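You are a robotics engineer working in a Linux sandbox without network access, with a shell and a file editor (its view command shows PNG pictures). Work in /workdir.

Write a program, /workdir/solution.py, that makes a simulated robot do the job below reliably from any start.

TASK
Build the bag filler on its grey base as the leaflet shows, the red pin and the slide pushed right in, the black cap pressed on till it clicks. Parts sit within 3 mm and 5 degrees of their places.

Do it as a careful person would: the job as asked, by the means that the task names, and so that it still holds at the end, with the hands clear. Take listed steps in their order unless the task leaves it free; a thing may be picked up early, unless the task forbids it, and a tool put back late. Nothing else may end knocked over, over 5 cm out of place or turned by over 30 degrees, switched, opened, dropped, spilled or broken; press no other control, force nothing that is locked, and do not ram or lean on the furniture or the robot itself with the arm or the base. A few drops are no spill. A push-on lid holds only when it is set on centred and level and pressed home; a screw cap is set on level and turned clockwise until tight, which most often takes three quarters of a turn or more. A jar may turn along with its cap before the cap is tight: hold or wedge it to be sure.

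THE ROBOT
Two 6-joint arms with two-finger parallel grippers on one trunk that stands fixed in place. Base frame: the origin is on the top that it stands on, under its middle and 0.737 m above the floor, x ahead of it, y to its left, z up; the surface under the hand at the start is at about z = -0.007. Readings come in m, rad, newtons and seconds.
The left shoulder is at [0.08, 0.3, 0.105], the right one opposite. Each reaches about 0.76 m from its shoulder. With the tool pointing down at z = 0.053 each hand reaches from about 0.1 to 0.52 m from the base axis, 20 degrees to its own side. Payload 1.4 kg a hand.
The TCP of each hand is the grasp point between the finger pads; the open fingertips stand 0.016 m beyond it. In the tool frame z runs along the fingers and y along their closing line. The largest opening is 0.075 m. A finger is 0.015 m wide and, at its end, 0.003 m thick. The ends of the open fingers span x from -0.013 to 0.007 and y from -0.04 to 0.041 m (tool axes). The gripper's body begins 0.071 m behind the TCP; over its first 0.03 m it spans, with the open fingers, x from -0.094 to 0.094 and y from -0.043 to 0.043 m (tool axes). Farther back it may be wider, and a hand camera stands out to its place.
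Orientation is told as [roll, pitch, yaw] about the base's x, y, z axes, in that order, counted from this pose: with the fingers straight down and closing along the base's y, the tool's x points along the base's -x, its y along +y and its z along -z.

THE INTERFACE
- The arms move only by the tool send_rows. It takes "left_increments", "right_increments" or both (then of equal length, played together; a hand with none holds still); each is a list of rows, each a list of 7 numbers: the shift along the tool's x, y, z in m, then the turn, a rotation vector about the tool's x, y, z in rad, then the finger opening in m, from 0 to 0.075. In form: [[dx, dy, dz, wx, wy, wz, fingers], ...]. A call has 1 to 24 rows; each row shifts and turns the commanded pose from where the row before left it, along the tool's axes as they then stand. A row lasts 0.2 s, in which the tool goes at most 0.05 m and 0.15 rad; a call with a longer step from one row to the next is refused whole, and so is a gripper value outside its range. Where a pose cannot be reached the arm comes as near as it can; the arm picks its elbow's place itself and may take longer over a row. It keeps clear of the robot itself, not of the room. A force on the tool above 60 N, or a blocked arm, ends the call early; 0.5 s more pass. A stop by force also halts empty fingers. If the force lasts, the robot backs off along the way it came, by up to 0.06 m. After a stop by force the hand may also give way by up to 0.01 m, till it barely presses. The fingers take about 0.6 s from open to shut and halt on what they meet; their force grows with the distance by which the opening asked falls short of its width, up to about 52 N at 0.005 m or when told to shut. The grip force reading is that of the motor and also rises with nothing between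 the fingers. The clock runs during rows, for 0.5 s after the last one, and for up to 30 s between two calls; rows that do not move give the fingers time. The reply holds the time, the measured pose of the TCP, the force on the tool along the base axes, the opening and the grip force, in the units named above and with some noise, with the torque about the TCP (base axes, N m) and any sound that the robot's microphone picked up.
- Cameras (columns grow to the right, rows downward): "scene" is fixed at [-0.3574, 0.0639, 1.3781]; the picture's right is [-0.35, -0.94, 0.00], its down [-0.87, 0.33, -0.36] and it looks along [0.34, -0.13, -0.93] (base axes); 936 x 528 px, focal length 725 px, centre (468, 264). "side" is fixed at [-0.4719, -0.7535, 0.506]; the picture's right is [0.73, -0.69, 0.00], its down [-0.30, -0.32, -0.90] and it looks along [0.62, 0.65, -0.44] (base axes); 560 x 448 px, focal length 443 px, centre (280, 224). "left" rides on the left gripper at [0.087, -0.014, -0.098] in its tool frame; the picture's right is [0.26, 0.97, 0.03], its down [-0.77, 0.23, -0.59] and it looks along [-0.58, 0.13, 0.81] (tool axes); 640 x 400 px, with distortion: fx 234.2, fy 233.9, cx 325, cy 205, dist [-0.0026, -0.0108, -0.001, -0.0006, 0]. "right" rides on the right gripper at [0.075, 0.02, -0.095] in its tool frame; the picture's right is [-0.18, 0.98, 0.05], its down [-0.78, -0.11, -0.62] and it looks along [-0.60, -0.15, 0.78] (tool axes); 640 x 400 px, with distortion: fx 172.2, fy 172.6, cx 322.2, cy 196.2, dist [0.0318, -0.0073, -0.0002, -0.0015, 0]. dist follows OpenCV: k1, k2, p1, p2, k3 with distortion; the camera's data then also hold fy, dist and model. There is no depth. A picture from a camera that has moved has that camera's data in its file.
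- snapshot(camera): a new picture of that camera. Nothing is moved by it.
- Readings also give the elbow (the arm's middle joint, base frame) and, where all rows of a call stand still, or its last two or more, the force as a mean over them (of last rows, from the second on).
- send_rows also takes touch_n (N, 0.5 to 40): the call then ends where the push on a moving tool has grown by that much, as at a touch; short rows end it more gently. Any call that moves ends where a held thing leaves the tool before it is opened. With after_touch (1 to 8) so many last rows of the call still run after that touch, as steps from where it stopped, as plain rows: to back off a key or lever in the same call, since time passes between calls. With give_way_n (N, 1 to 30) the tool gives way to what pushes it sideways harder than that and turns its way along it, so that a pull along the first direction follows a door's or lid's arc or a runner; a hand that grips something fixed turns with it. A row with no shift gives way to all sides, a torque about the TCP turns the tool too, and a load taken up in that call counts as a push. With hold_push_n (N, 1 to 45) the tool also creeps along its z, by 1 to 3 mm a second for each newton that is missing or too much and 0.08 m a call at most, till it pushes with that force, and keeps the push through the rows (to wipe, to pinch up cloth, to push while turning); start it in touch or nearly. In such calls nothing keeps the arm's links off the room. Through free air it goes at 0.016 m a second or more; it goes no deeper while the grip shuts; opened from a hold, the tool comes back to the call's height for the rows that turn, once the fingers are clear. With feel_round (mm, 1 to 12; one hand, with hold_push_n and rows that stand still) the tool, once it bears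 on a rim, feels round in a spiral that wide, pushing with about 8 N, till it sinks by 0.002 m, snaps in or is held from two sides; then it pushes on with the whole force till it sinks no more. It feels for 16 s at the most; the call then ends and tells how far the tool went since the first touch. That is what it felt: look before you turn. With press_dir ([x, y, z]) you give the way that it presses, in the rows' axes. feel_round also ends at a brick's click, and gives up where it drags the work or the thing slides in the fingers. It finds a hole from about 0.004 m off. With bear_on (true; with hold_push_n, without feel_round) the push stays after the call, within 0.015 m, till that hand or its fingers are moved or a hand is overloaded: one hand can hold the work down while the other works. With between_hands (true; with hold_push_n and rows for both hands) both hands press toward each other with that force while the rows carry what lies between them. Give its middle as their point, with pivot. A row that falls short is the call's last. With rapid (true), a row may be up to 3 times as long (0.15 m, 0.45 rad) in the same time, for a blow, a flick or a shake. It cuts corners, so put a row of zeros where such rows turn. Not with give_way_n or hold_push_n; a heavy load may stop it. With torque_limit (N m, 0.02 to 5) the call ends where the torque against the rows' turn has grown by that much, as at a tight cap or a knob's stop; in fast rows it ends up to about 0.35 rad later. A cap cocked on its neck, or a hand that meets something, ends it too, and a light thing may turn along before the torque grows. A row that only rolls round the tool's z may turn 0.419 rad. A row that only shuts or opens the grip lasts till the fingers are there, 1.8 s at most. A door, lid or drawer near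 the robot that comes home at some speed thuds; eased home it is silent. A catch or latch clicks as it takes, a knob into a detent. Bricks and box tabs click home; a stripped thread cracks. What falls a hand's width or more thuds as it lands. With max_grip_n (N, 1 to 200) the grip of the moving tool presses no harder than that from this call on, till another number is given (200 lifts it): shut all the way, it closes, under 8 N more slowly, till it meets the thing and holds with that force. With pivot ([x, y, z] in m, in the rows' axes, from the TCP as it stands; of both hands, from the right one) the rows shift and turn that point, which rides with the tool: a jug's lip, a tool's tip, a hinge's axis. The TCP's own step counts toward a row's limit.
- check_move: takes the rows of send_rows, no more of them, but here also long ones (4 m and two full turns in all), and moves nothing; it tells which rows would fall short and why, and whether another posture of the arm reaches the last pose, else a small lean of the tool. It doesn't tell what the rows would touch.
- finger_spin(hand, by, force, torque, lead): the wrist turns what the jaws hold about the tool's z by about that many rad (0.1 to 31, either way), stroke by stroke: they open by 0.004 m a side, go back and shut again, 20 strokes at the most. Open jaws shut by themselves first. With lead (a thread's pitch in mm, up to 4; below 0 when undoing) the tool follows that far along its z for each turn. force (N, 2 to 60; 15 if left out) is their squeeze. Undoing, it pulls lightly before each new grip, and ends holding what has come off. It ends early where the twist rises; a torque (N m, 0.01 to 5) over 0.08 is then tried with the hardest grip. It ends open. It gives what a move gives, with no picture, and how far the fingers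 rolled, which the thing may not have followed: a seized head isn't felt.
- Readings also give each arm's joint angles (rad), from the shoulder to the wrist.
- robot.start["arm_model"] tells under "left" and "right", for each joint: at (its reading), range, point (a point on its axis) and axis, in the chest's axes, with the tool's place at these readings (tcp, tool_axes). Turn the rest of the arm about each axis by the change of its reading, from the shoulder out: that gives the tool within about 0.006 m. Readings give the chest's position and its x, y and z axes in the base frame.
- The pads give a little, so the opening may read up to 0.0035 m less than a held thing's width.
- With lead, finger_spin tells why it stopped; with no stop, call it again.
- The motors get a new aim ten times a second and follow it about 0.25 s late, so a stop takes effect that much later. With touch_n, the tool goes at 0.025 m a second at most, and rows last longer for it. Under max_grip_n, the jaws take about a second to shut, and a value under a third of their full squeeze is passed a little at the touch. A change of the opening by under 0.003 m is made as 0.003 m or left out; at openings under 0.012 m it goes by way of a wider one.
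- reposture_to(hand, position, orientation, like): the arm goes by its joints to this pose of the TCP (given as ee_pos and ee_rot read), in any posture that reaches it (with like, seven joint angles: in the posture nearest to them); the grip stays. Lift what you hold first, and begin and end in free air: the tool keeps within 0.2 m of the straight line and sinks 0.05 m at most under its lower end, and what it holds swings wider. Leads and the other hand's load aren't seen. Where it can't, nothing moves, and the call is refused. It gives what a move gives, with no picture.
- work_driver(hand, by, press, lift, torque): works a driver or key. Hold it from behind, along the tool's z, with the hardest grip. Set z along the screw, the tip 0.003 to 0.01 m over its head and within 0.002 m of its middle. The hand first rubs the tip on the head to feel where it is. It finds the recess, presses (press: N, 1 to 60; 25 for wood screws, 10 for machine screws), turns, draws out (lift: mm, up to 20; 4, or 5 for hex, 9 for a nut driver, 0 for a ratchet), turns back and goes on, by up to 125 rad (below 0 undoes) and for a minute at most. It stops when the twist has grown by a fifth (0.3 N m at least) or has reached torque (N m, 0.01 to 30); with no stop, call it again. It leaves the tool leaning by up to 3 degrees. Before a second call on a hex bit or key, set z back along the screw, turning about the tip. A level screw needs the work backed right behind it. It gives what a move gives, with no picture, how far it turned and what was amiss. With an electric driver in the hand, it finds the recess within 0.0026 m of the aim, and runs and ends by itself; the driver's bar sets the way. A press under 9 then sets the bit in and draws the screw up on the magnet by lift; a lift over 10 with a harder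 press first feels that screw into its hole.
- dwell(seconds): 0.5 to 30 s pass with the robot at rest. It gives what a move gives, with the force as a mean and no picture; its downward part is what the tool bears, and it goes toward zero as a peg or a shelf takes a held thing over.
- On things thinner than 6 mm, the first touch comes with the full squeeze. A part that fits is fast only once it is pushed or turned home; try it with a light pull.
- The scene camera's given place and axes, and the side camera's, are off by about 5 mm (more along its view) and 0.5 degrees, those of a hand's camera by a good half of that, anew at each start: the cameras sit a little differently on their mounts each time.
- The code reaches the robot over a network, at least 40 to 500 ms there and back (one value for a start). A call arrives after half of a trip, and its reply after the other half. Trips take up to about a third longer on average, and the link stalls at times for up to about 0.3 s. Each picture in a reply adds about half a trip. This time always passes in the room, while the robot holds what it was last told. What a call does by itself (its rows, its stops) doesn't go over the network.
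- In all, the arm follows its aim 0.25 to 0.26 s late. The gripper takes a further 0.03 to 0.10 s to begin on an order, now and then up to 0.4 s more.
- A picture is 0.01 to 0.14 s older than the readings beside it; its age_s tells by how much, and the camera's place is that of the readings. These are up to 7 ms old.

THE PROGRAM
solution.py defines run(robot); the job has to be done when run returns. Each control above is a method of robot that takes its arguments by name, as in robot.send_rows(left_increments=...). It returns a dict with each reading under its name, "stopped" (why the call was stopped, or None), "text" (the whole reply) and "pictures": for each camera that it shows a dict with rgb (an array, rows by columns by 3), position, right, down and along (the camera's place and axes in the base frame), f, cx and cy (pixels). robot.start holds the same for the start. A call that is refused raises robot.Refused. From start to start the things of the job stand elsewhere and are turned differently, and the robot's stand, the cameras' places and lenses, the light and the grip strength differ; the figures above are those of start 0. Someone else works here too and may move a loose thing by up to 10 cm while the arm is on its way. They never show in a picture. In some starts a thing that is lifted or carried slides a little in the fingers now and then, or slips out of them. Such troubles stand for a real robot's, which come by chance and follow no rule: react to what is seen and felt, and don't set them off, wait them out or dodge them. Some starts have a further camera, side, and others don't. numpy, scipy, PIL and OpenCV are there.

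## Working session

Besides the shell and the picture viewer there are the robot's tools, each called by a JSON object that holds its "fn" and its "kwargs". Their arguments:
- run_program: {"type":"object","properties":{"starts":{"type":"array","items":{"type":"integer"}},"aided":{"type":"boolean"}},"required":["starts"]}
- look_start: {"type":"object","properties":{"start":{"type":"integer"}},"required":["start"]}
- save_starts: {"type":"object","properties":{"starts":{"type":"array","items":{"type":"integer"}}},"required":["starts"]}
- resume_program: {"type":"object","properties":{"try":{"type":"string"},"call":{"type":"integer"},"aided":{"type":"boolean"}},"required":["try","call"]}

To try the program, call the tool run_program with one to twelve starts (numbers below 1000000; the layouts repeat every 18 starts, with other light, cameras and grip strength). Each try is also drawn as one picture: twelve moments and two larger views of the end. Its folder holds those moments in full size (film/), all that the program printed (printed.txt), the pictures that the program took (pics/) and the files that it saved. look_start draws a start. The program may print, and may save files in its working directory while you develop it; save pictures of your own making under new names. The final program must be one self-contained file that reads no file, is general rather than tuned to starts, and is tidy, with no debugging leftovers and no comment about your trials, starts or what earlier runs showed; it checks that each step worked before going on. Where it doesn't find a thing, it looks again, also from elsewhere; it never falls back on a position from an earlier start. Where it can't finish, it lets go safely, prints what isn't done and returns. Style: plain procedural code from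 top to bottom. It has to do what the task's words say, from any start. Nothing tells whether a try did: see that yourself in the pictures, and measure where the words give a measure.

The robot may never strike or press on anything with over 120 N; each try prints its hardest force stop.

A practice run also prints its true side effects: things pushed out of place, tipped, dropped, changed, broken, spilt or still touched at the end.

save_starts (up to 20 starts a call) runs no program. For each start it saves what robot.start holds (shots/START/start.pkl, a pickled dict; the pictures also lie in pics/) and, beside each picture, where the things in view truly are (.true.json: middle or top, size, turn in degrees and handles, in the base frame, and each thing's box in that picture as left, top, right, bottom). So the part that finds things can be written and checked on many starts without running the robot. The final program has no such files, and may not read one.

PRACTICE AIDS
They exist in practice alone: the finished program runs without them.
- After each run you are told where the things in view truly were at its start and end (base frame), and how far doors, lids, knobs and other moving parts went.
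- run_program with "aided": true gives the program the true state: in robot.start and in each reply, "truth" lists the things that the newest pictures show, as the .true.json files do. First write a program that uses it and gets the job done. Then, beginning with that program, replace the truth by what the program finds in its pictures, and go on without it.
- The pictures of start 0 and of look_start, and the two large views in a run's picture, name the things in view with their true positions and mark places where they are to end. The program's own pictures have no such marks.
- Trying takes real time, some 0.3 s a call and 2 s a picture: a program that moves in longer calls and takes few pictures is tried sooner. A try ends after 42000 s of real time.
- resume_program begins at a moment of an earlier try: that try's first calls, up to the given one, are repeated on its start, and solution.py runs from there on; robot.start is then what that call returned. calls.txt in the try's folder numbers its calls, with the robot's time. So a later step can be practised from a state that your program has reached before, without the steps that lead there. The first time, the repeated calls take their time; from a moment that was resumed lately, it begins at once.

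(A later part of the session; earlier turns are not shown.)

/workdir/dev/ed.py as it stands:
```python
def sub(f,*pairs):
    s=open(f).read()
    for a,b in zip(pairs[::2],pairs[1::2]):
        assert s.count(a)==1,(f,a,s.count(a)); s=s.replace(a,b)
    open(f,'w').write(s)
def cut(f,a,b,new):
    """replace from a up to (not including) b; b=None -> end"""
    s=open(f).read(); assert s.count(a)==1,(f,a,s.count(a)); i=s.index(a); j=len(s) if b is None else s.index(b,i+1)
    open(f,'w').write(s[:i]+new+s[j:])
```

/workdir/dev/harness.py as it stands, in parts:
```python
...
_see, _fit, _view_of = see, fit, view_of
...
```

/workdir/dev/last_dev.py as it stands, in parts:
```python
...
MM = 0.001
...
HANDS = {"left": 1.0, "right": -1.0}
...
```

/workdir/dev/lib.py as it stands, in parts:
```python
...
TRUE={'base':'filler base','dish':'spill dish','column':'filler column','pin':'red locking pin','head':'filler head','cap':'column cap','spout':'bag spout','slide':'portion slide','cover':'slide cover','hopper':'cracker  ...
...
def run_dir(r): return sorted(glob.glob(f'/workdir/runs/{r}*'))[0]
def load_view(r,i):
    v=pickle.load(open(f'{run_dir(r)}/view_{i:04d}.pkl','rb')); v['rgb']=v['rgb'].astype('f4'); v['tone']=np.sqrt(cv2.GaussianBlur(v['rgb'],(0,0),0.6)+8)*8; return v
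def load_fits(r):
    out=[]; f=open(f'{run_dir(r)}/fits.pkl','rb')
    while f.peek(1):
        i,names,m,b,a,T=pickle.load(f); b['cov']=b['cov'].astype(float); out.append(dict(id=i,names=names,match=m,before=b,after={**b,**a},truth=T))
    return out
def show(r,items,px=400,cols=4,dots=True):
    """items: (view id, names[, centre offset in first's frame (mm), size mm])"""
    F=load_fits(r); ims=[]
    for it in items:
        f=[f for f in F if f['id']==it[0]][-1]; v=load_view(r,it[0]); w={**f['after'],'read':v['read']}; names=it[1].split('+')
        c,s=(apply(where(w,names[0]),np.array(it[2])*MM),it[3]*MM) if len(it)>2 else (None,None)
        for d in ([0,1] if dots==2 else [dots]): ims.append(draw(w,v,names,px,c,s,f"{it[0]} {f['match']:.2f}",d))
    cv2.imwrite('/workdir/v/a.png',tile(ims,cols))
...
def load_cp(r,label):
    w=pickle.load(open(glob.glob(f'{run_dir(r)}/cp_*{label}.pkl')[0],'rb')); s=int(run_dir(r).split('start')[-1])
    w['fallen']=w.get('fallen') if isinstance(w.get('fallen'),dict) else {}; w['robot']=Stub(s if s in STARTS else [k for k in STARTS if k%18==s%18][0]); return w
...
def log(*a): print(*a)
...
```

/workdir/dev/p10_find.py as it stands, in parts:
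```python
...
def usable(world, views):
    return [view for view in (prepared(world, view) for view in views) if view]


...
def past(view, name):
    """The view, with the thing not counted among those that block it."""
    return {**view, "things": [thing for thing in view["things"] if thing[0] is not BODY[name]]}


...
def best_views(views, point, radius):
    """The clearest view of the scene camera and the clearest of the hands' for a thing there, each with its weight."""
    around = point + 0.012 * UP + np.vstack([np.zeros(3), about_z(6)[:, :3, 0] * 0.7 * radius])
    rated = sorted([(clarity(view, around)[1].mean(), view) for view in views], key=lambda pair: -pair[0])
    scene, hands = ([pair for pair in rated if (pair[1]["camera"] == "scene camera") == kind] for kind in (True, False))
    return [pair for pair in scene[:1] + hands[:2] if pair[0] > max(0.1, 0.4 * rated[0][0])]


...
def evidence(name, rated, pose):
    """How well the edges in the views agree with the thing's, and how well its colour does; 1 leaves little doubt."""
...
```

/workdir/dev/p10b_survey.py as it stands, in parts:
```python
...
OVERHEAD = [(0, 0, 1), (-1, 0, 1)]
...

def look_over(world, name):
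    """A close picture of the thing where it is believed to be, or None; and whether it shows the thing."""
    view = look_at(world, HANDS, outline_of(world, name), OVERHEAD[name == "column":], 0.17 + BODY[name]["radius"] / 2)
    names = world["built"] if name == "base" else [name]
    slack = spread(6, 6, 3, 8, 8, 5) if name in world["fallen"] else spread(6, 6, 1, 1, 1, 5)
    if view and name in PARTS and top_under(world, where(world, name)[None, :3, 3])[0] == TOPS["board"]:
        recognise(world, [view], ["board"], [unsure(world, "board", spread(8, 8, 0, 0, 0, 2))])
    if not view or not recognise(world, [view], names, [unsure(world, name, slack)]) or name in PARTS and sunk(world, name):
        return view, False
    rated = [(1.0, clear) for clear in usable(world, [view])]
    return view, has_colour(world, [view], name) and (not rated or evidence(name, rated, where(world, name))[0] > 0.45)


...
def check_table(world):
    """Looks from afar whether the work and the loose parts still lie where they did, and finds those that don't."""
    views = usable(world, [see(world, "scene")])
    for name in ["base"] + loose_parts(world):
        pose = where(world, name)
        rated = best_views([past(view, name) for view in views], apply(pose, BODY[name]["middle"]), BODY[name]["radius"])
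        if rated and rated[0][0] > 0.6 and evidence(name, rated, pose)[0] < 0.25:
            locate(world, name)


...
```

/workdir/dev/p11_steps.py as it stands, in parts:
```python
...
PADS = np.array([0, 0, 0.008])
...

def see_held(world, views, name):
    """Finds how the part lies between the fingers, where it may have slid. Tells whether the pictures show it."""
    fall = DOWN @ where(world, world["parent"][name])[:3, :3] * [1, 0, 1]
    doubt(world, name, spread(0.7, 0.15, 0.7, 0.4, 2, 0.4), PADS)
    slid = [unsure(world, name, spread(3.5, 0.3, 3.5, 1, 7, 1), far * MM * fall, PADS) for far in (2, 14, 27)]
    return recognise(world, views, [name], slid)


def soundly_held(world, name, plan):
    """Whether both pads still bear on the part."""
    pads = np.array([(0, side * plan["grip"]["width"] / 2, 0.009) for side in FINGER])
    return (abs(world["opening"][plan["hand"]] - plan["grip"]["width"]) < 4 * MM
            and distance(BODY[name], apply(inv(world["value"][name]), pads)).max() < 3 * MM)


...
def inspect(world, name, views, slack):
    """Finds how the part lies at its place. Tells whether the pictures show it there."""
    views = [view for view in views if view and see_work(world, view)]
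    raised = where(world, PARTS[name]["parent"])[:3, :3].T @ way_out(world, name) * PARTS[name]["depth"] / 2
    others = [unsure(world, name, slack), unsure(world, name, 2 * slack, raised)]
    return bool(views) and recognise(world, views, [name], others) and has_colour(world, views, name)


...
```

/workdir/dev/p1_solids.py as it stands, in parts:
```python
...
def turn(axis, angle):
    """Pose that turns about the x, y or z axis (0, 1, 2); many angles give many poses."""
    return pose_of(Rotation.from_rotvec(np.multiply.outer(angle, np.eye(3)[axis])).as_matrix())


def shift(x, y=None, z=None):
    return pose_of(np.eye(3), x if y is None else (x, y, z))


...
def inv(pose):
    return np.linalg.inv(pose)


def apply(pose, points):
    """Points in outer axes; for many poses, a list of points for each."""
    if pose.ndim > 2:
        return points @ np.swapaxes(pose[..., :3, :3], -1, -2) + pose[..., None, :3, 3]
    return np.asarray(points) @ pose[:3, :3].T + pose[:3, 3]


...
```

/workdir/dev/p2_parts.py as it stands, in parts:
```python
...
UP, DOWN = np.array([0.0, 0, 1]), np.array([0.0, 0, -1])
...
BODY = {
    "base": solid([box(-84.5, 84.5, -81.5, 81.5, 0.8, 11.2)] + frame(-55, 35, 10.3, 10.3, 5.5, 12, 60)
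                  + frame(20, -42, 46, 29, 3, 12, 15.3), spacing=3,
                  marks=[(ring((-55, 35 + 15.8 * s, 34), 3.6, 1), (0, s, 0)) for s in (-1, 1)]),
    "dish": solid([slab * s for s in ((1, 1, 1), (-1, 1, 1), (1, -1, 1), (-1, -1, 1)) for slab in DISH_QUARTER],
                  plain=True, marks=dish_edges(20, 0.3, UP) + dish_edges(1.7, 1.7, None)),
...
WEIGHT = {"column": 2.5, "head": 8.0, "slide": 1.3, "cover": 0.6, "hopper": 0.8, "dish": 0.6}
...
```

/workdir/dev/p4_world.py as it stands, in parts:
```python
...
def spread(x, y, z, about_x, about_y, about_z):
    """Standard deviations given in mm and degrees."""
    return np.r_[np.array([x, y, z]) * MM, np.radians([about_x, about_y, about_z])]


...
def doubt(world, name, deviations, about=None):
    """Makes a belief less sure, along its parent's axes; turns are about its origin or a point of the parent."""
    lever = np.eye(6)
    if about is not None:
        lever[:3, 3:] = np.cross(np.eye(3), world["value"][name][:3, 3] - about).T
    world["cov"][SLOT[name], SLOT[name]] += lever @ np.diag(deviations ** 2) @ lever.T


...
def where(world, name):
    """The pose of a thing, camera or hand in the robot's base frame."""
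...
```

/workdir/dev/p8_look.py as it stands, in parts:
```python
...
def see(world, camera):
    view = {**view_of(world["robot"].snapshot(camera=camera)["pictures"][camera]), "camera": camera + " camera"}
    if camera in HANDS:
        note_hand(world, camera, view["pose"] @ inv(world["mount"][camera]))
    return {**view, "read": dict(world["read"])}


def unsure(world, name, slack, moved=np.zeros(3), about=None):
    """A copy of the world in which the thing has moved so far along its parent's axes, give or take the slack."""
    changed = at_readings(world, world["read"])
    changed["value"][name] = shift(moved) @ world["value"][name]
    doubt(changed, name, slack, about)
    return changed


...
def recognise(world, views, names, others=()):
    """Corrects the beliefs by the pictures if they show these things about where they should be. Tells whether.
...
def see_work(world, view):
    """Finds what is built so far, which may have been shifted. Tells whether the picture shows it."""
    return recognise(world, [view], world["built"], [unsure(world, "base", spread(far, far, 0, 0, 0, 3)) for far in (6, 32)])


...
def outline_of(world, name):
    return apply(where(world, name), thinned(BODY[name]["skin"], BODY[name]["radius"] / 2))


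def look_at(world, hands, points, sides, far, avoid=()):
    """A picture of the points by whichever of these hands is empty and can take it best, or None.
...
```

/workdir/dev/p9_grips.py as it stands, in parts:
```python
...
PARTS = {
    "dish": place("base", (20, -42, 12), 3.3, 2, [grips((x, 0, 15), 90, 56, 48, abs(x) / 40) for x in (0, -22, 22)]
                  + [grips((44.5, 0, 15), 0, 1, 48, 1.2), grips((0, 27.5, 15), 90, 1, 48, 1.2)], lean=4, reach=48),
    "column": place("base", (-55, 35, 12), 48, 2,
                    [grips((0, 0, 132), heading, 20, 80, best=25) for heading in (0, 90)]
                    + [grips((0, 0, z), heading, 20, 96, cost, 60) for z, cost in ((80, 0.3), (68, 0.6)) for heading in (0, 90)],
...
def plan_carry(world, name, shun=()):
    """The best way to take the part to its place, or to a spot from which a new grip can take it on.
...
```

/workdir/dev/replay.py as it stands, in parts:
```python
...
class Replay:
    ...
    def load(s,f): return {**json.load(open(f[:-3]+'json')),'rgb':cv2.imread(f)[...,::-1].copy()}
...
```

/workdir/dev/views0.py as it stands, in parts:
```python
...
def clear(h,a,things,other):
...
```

```bash
cd /workdir/dev; cat > t.py <<'E'
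from ed import *
sub('p8_look.py','''def unsure(world, name, slack, moved=np.zeros(3), about=None):
    """A copy of the world in which the thing has moved so far along its parent's axes, give or take the slack."""''',
'''def unsure(world, name, slack, move=np.eye(4), about=None):
    """A copy of the world in which the thing has made this move in its parent's frame, give or take the slack."""''',
'shift(moved) @ world["value"][name]','move @ world["value"][name]',
'''    return recognise(world, [view], world["built"], [unsure(world, "base", spread(far, far, 0, 0, 0, 3)) for far in (6, 32)])
''','''    seen = recognise(world, [view], world["built"], [unsure(world, "base", spread(far, far, 0, 0, 0, 3)) for far in (6, 32)])
    if seen:
        world["doubtful"].discard("base")
    return seen
''')
sub('p11_steps.py','unsure(world, name, 2 * slack, raised)','unsure(world, name, 2 * slack, shift(raised))')
cut('p11_steps.py','def see_held(','def soundly_held(','''def see_held(world, views, name):
    """Finds how the part lies between the fingers, where it may have slid or swung. Tells whether the pictures show it."""
    fall = DOWN @ where(world, world["parent"][name])[:3, :3] * [1, 0, 1]
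    twist = WEIGHT.get(name, 0) * np.cross(apply(world["value"][name], BODY[name]["skin"].mean(0)) - PADS, fall)[1]
    moves = [shift(far * MM * fall) for far in (2, 14, 27)]
    moves += [shift(PADS) @ turn(1, angle * np.sign(twist)) @ shift(-PADS) for angle in (0.45, 0.9) if abs(twist) > 0.1]
    doubt(world, name, spread(0.7, 0.15, 0.7, 0.4, 2, 0.4), PADS)
    return recognise(world, views, [name], [unsure(world, name, spread(3.5, 0.3, 3.5, 1, 7, 1), move, PADS) for move in moves])


''')
sub('p10b_survey.py','''def look_over(world, name):
    """A close picture of the thing where it is believed to be, or None; and whether it shows the thing."""
    view = look_at(world, HANDS, outline_of(world, name), OVERHEAD[name == "column":], 0.17 + BODY[name]["radius"] / 2)
''','''def gone(world, views, name):
    """Whether pictures from afar show that the thing no longer lies where it did."""
    pose = where(world, name)
    rated = best_views([past(view, name) for view in views], apply(pose, BODY[name]["middle"]), BODY[name]["radius"])
    return bool(rated) and rated[0][0] > 0.6 and evidence(name, rated, pose)[0] < 0.25


def look_over(world, name):
    """A close picture of where the thing is believed to be, or None if none can be had; and whether it is there."""
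    view = look_at(world, HANDS, outline_of(world, name), OVERHEAD[name == "column":], 0.17 + BODY[name]["radius"] / 2)
    if not view:
        return None, name not in world["doubtful"] and not gone(world, usable(world, [see(world, "scene")]), name)
''','''    if view and name in PARTS and top_under''','''    if name in PARTS and top_under''',
'''    if not view or not recognise(world, [view], names,''','''    if not recognise(world, [view], names,''',
'''        pose = where(world, name)
        rated = best_views([past(view, name) for view in views], apply(pose, BODY[name]["middle"]), BODY[name]["radius"])
        if rated and rated[0][0] > 0.6 and evidence(name, rated, pose)[0] < 0.25:
''','''        if gone(world, views, name):
''')
E
python3 t.py; cat > t.py <<'E'
exec(open('/workdir/dev/lib.py').read())
np.set_printoptions(linewidth=220, formatter={'float': lambda x: f'{x:.1f}'})
r='049_start329'; F=load_fits(r); _fit=fit; M=[]
def fit(*a): m,f=_fit(*a); M.append(m); return m,f
for i in (223,225,231,311,343,353):
    f=[f for f in F if f['id']==i and f['names']==['head']][0]; v=load_view(r,i); w={**f['before'],'read':dict(v['read'])}; M.clear()
    ok=see_held(w,[v],'head'); t=f['truth']['head']; p=where(w,'head')
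    print(i,ok,np.array(M)*100,(apply(p,BODY['head']['middle'])-t['centre'])*1e3,np.degrees(np.arccos(p[2,2])),t['tilt'])
for extra in (0,2):
    for g in PARTS['head']['grips']:
        if abs(g['pose'][1,1])>0.9: g['cost']+=extra
    for r in ('048_start317','046_start311','049_start329','044_start245'):
        w=load_cp(r,'head'); w['failed']={h:[] for h in HANDS}; plan=plan_carry(w,'head')
        print(extra,r,plan['hand'],f'{plan["cost"]:.1f}',len(plan['spots']),inv(plan["grip"]["pose"])[:3, 3] * 1e3, plan["grip"]["pose"][:3, 2], plan["grip"]["pose"][:3, 1])
E
export OMP_NUM_THREADS=1 OPENBLAS_NUM_THREADS=1; python3 t.py
```

```text
223 True [75.3 69.8 75.4 26.6 60.2 26.5] [0.4 1.0 -0.5] 0.8243612192010823 1
225 True [29.7 28.2 27.9 28.4 46.9 81.2] [0.9 0.7 0.1] 58.29857509258338 58
231 True [28.7 33.0 29.7 29.4 46.2 80.3] [-1.3 -1.4 -0.1] 52.87483727662532 53
311 True [30.4 33.1 32.0 33.6 77.6 78.4] [2.7 1.9 1.2] 60.93438033313936 61
343 True [33.7 39.9 37.4 33.2 79.6 79.8] [-1.7 1.4 1.8] 31.58886976662693 32
353 True [42.4 42.4 37.2 33.7 79.6 79.3] [0.7 0.8 0.7] 39.4142096350369 40
0 048_start317 left 5.1 0 [30.9 -0.0 44.8] [-0.6 -0.0 -0.8] [0.0 -1.0 0.0]
0 046_start311 left 4.6 0 [25.4 -0.0 48.7] [-0.5 -0.0 -0.8] [0.0 -1.0 0.0]
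0 049_start329 left 4.4 0 [19.5 -0.0 51.9] [-0.4 -0.0 -0.9] [0.0 -1.0 0.0]
0 044_start245 left 5.0 0 [30.9 -0.0 44.8] [-0.6 -0.0 -0.8] [0.0 -1.0 0.0]
2 048_start317 left 5.6 1 [-6.4 46.5 60.1] [-0.0 0.4 -0.9] [-1.0 -0.0 0.0]
2 046_start311 left 7.6 0 [25.4 -0.0 48.7] [-0.5 -0.0 -0.8] [0.0 -1.0 0.0]
2 049_start329 left 7.4 0 [19.5 -0.0 51.9] [-0.4 -0.0 -0.9] [0.0 -1.0 0.0]
2 044_start245 left 8.0 0 [30.9 -0.0 44.8] [-0.6 -0.0 -0.8] [0.0 -1.0 0.0]
```

```bash
cd /workdir/dev; grep "cost\|set down\|checkpoint\|still\|pressed\|won't\|not brought" ../runs/049_start351/log.txt | cut -c1-90 | head -40; cat > t2.py <<'E'
exec(open('/workdir/dev/lib.py').read())
last={}
for k,name,kw,rep in pickle.load(open(run_dir('049_start351')+'/log.pkl','rb')):
    if rep.get('truth'):
        for t in (rep['truth']['things'] if isinstance(rep['truth'],dict) else rep['truth']):
            if t['name']==TRUE['dish']:
                v=(tuple(t['centre']),t['tilt'],t['yaw'])
                if last.get('d')!=v and k>60: print(k,v)
                last['d']=v
E
python3 t2.py
```

```text
[40] == checkpoint dish 295s
[43] dish left cost 0.6 spots 0 [-0.0 -0.0 23.0] [0.0 0.0 -1.0] [0.0 -1.0 0.0]
[76] dish left cost 0.8 spots 0 [-0.0 -0.0 23.0] [0.0 0.0 -1.0] [0.0 -1.0 0.0]
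[86] grip won't do False
[86] set down
[99] dish left cost 0.7 spots 0 [-0.0 -0.0 23.0] [0.0 0.0 -1.0] [0.0 -1.0 0.0]
[132] == checkpoint column 474s
[138] column left cost 3.6 spots 1 [53.7 0.0 128.6] [0.4 0.0 -0.9] [0.0 1.0 0.0]
[149] set down
[166] column left cost 0.4 spots 0 [69.9 0.0 119.9] [-0.0 0.5 -0.8] [-1.0 -0.0 0.0]
[197] == checkpoint pin 619s
[201] head left cost 5.3 spots 1 [27.0 -46.5 53.0] [0.0 -0.0 -1.0] [1.0 0.0 0.0]
[213] set down
[230] pin left cost 2.9 spots 0 [2.7 0.0 6.8] [-0.0 0.9 0.4] [-1.0 -0.0 -0.0]
[240] grip won't do False
[240] set down
[255] pin left cost 7.9 spots 0 [2.7 0.0 9.8] [-0.0 0.9 0.4] [-1.0 -0.0 -0.0]
[303] pressed [-0.8 -0.9 -0.9 -1.0 0.0 1.5] 0.5817355623273469
[305] still dish [-1.3 -0.3 0.9 -0.4 2.0 0.5] 0.5354931168141585
[305] == checkpoint head 972s
[308] head left cost 2.0 spots 0 [-6.4 46.5 60.1] [-0.0 0.4 -0.9] [-1.0 -0.0 0.0]
[341] == checkpoint cap 1067s
[345] cap left cost 1.8 spots 0 [4.9 -0.0 19.0] [-0.4 -0.0 -0.9] [0.0 -1.0 0.0]
[397] pressed [0.5 1.2 0.6 -0.6 0.2 0.0] 0.4947513614120139
[397] == checkpoint spout 1203s
[400] spout left cost 1.5 spots 0 [12.7 -0.0 52.2] [-0.3 -0.0 -1.0] [0.0 -1.0 0.0]
[430] == checkpoint slide 1290s
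[433] slide left cost 5.9 spots 1 [0.0 51.0 41.0] [0.0 0.0 -1.0] [0.0 1.0 0.0]
[445] set down
[459] slide left cost 2.5 spots 0 [-33.2 -0.0 58.9] [-0.0 0.4 -0.9] [-1.0 -0.0 0.0]
[494] pressed [0.3 -5.9 0.7 0.6 0.8 -0.2] 3.8514800269113305
[499] pressed [0.4 -5.9 0.7 0.6 0.7 -0.3] 3.8569478339332255
[513] pressed [0.2 -0.2 0.1 0.2 0.6 -0.2] 0.176436280988979
[513] == checkpoint cover 1551s
[517] cover left cost 2.0 spots 0 [9.3 0.0 22.8] [0.2 -0.5 -0.8] [0.9 0.3 0.0]
[547] == checkpoint hopper 1626s
[550] hopper left cost 2.6 spots 0 [40.3 -46.6 72.5] [0.0 -0.5 -0.8] [1.0 0.0 0.0]
[581] == checkpoint lid 1699s
[584] lid left cost 2.6 spots 0 [14.1 0.0 24.9] [0.6 0.0 -0.8] [0.0 1.0 0.0]
[617] still pin [0.9 -0.3 -0.6 1.0 0.0 -0.3] 0.39051537752633875
61 ((0.204, 0.282, 0.058), 3, 89.0)
62 ((0.208, 0.282, 0.047), 4, 89.0)
63 ((0.202, 0.285, 0.044), 3, 89.0)
64 ((0.204, 0.283, 0.039), 2, 89.0)
65 ((0.207, 0.281, 0.046), 1, 89.0)
66 ((0.208, 0.281, 0.045), 1, 89.0)
68 ((0.207, 0.283, 0.019), 0, 88.0)
84 ((0.208, 0.283, 0.019), 0, 88.0)
85 ((0.207, 0.282, 0.041), 0, 88.0)
87 ((0.233, 0.15, 0.078), 6, -59.0)
89 ((0.228, 0.156, 0.049), 12, -60.0)
91 ((0.229, 0.155, 0.034), 17, -61.0)
92 ((0.23, 0.153, 0.02), 17, -61.0)
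94 ((0.228, 0.157, 0.003), 0, -61.0)
107 ((0.23, 0.157, 0.054), 0, -61.0)
109 ((0.213, 0.292, 0.055), 7, 89.0)
111 ((0.203, 0.281, 0.059), 3, 88.0)
112 ((0.203, 0.282, 0.055), 3, 88.0)
116 ((0.202, 0.29, 0.043), 3, 90.0)
117 ((0.201, 0.289, 0.044), 3, 89.0)
118 ((0.203, 0.291, 0.031), 3, 90.0)
119 ((0.197, 0.294, 0.027), 2, 89.0)
120 ((0.198, 0.294, 0.02), 3, 89.0)
121 ((0.202, 0.292, 0.03), 1, 90.0)
122 ((0.201, 0.293, 0.028), 1, 90.0)
123 ((0.203, 0.293, 0.028), 1, 90.0)
124 ((0.202, 0.293, 0.017), 3, 90.0)
373 ((0.202, 0.292, 0.017), 3, 90.0)
```

```bash
cd /workdir/dev; grep -n '"base": solid\|"dish": solid' -A4 p2_parts.py | cut -c1-190 | head -12; grep -n '"dish": place' -A1 p9_grips.py | cut -c1-190; python3 judge.py '04*' 2>&1 | grep -o "dis[0-9.]*" | sort -V | tail -8 | tr '\n' ' '; python3 judge.py '03[5-9]*' 2>&1 | grep -o "dis[0-9.]*" | sort -V | tail -6 | tr '\n' ' '; echo; awk -F'[][]' '$2>=124 && $2<=132' ../runs/049_start351/log.txt | grep -v "base" | cut -c1-150; grep -h "still dish" ../runs/04*/log.txt | sed 's/.*dish \[//; s/\].*//' | awk '{t=sqrt($4*$4+$5*$5); printf "%.1f/%.1f\n", t,$3}' | sort -n | tail -12 | tr '\n' ' '; cat > t.py <<'E'
exec(open('/workdir/dev/lib.py').read())
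show('049_start351',[(305,'dish'),(132,'dish')],px=380,cols=4,dots=2)
E
python3 t.py
```

```text
37:    "base": solid([box(-84.5, 84.5, -81.5, 81.5, 0.8, 11.2)] + frame(-55, 35, 10.3, 10.3, 5.5, 12, 60)
38-                  + frame(20, -42, 46, 29, 3, 12, 15.3), spacing=3,
39-                  marks=[(ring((-55, 35 + 15.8 * s, 34), 3.6, 1), (0, s, 0)) for s in (-1, 1)]),
40:    "dish": solid([slab * s for s in ((1, 1, 1), (-1, 1, 1), (1, -1, 1), (-1, -1, 1)) for slab in DISH_QUARTER],
41-                  plain=True, marks=dish_edges(20, 0.3, UP) + dish_edges(1.7, 1.7, None)),
42-    "column": solid([box(-10, 10, -10, 10, 0, 158), box(-15, 15, -15, 15, 100.6, 107.2)],
43-                    [(0, 0, [(0, 158), (5, 158), (5, 168), (0, 168)])],
44-                    marks=[(ring((0, 10 * s, 22), 3.6, 1), (0, s, 0)) for s in (-1, 1)]),
30:    "dish": place("base", (20, -42, 12), 3.3, 2, [grips((x, 0, 15), 90, 56, 48, abs(x) / 40) for x in (0, -22, 22)]
31-                  + [grips((44.5, 0, 15), 0, 1, 48, 1.2), grips((0, 27.5, 15), 90, 1, 48, 1.2)], lean=4, reach=48),
dis1.6 dis1.6 dis1.7 dis1.7 dis1.7 dis1.7 dis2.1 dis2.8 dis1.4 dis1.5 dis1.5 dis1.6 dis1.7 dis1.9 
[126]  clings? [40.1 36.4] 71.72322963234173
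[128]  see l127,r128 dish 77/46 82/61 65/69 NOT SEEN [0.0 0.0 0.0 0.0 0.0 0.0] err [0.9 2.0 -8.9] yaw -0.5 tilt 1.0/3
[128] let go False [-4.0 0.9 -5.5 0.6 0.7 0.2] 2.7435317814808378
[128]  viewpoints 6.0 [0.9]
[130]  see l130 dish 61 68 75 moved [-0.6 -1.1 9.9 6.2 1.2 1.1] err [0.5 0.1 1.0] yaw 0.5 tilt 6.7/3
[130] let go True [-3.0 0.4 4.4 -0.7 7.0 1.3] 2.149938188408478
[130]  viewpoints 6.0 [2.6]
[132]  see r132 dish 77 79 79 moved [-0.5 -1.1 -1.8 -2.2 -0.8 -0.4] err [0.1 -0.4 -0.9] yaw 0.2 tilt 4.6/3
[132] == checkpoint column 474s
1.1/0.8 1.1/1.0 1.3/-0.3 1.5/0.9 1.6/0.2 1.9/3.8 2.0/-0.2 2.0/-0.6 2.0/0.9 2.2/0.0 2.8/3.3 3.7/-0.0 
```

View /workdir/v/a.png

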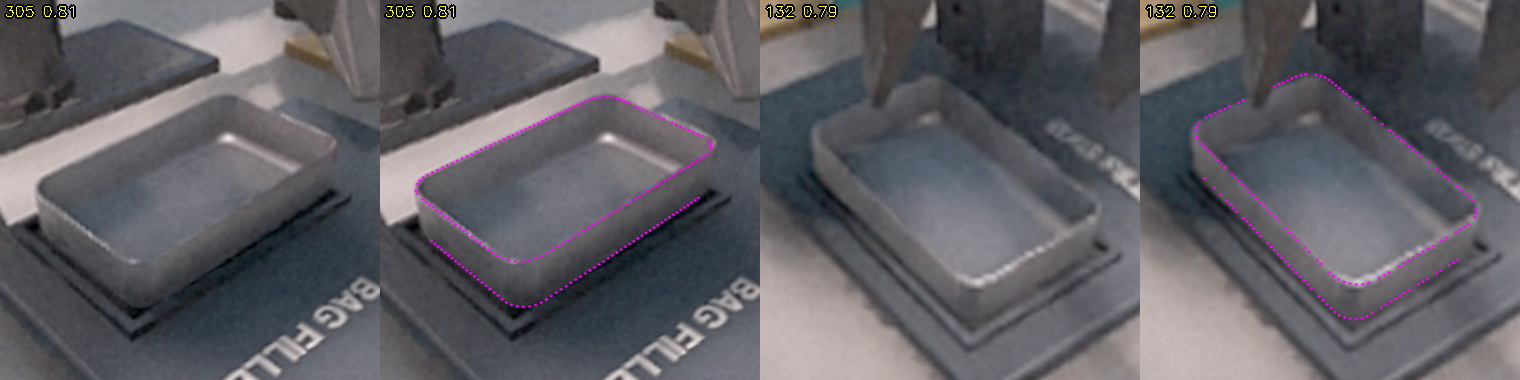

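```bash
cd /workdir/dev; wc -l p*.py; cat p12_main.py
```

```text
    13 p0_head.py
   265 p10_find.py
   155 p10b_survey.py
   387 p11_steps.py
    96 p12_main.py
   197 p1_solids.py
    81 p2_parts.py
    67 p3_arm.py
    49 p3a_cam.py
   188 p4_world.py
   150 p5_fit.py
   162 p6_room.py
   194 p7_move.py
   101 p8_look.py
   225 p9_grips.py
    13 path.py
  2343 total
# ---------------------------------------------------------------- the job

def plan_step(world, name):
    """The part to move next and the plan for that: this one, or first a loose one that is much in its way."""
    seed = world["dice"].integers(1000)
    plan = plan_carry({**world, "dice": np.random.default_rng(seed)}, name)
    ends = np.array([where(world, name), goal_of(world, name)])[:, :3, 3]
    options = [(plan["cost"], name, plan)]
    for other in loose_parts(world) if plan["cost"] > 7.5 else ():
        if other != name and gaps([(BODY[other], where(world, other))], ends, 0.0, 0.2) < 0.11:
            without = {**at_readings(world, world["read"]), "dice": np.random.default_rng(seed)}
            forget(without, other)
            cost = plan_carry(without, name)["cost"] + 1
            if cost < plan["cost"]:
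                aside = plan_carry(world, other, ends)
                options.append((cost + 0.3 * aside["cost"], other, aside))
    return min(options, key=lambda option: option[0])[1:]


def move_on(world, name):
    """Takes one part, and puts it in its place, on a spot for a better grip, or out of this one's way.

    Tells whether it stayed in the fingers. One that slips out over its place is taken to have fallen into it."""
    moved, plan = plan_step(world, name)
    log(moved, plan["hand"], f'cost {plan["cost"]:.1f}', "spots", len(plan["spots"]), inv(plan["grip"]["pose"])[:3, 3] * 1e3, plan["grip"]["pose"][:3, 2], plan["grip"]["pose"][:3, 1])
    part, hand, tool, kept = PARTS[name], plan["hand"], where(world, moved) @ plan["twist"] @ plan["grip"]["pose"], True
    try:
        if np.isfinite(plan["cost"]) and make_way(world, hand, tool) and pick(world, moved, plan):
            deliver(world, moved, plan)
        else:
            world["failed"][hand].append(tool)
    except RuntimeError as trouble:
        print(trouble)
        log(trouble)
        kept, off = False, np.linalg.norm((where(world, name) - goal_of(world, name))[:2, 3])
        if moved == name and off < 0.03 + part["depth"] * (name == "pin"):
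            believe(world, name, part["parent"], part["pose"], spread(2, 2, 2, 3, 3, 3))
            world["doubtful"].discard(name)
    if moved != name:
        locate(world, moved)
    return kept


def build_in(world, name):
    """Works at the part until it sits in its place. Tells whether it does."""
    part = PARTS[name]
    world.update(failed={hand: [] for hand in HANDS}, clicked=False)
    for attempt in range(15):
        if world["parent"][name] == "table" or not known(world, "base"):
            check_table(world)
            if not known(world, "base") or not locate(world, name):
                return False
            if name == "column" and not find_hole(world):
                continue
        kept = move_on(world, name)
        if world["parent"][name] != "table" and seat(world, name, HANDS if kept else (), min(1 + 0.15 * attempt, 1.6)):
            rest_on(world, name, part["parent"], part["pose"], spread(1, 1, 0.5, 0.7, 0.7, 1))
            world["built"].append(name)
            return True
    return False


def still_home(world, name):
    """Looks again whether a built part sits in its place, and puts it right if it doesn't. Tells whether it does."""
    part = PARTS[name]
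    slack = spread(*(3 * np.abs(part["pose"][:3, :3] @ part["push"])), 0, 0, 0) if part["force"] else spread(4, 4, 2, 4, 4, 5)
    for hands, leeway in ((HANDS, 1), (["left"], 1.2), (["right"], 1.4)):
        believe(world, name, part["parent"], part["pose"], spread(0.7, 0.7, 0.4, 0.7, 0.7, 0.7) + slack / 3 * bool(part["force"]))
        if inspect(world, name, [side_view(world, name, hands)], slack) and misfit(world, name) < leeway:
            log("still", name, off_goal(world, name), misfit(world, name))
            return True
        log("NOT still", name, off_goal(world, name), misfit(world, name))
        if part["force"]:
            return push_home(world, name)
    world["built"].remove(name)
    forget(world, name)
    return build_in(world, name)


def build(world):
    """Does the job. Gives the names of the parts that are not in place."""
    for name in survey(world):
        print(f"the {name} was not found at first")
    for name in PARTS:
        if not (known(world, "base") and build_in(world, name) and (name != "pin" or still_home(world, "dish"))):
            return [name for name in PARTS if name not in world["built"]]
    return [name for name in ("pin", "slide") if not still_home(world, name)]


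def run(robot):
    world = new_world(robot)
    undone = build(world)
    for hand in HANDS:
        if not park(world, hand):
            rise(world, hand)
    print("not in place: " + ", ".join(undone) if undone else "the bag filler is built")
```

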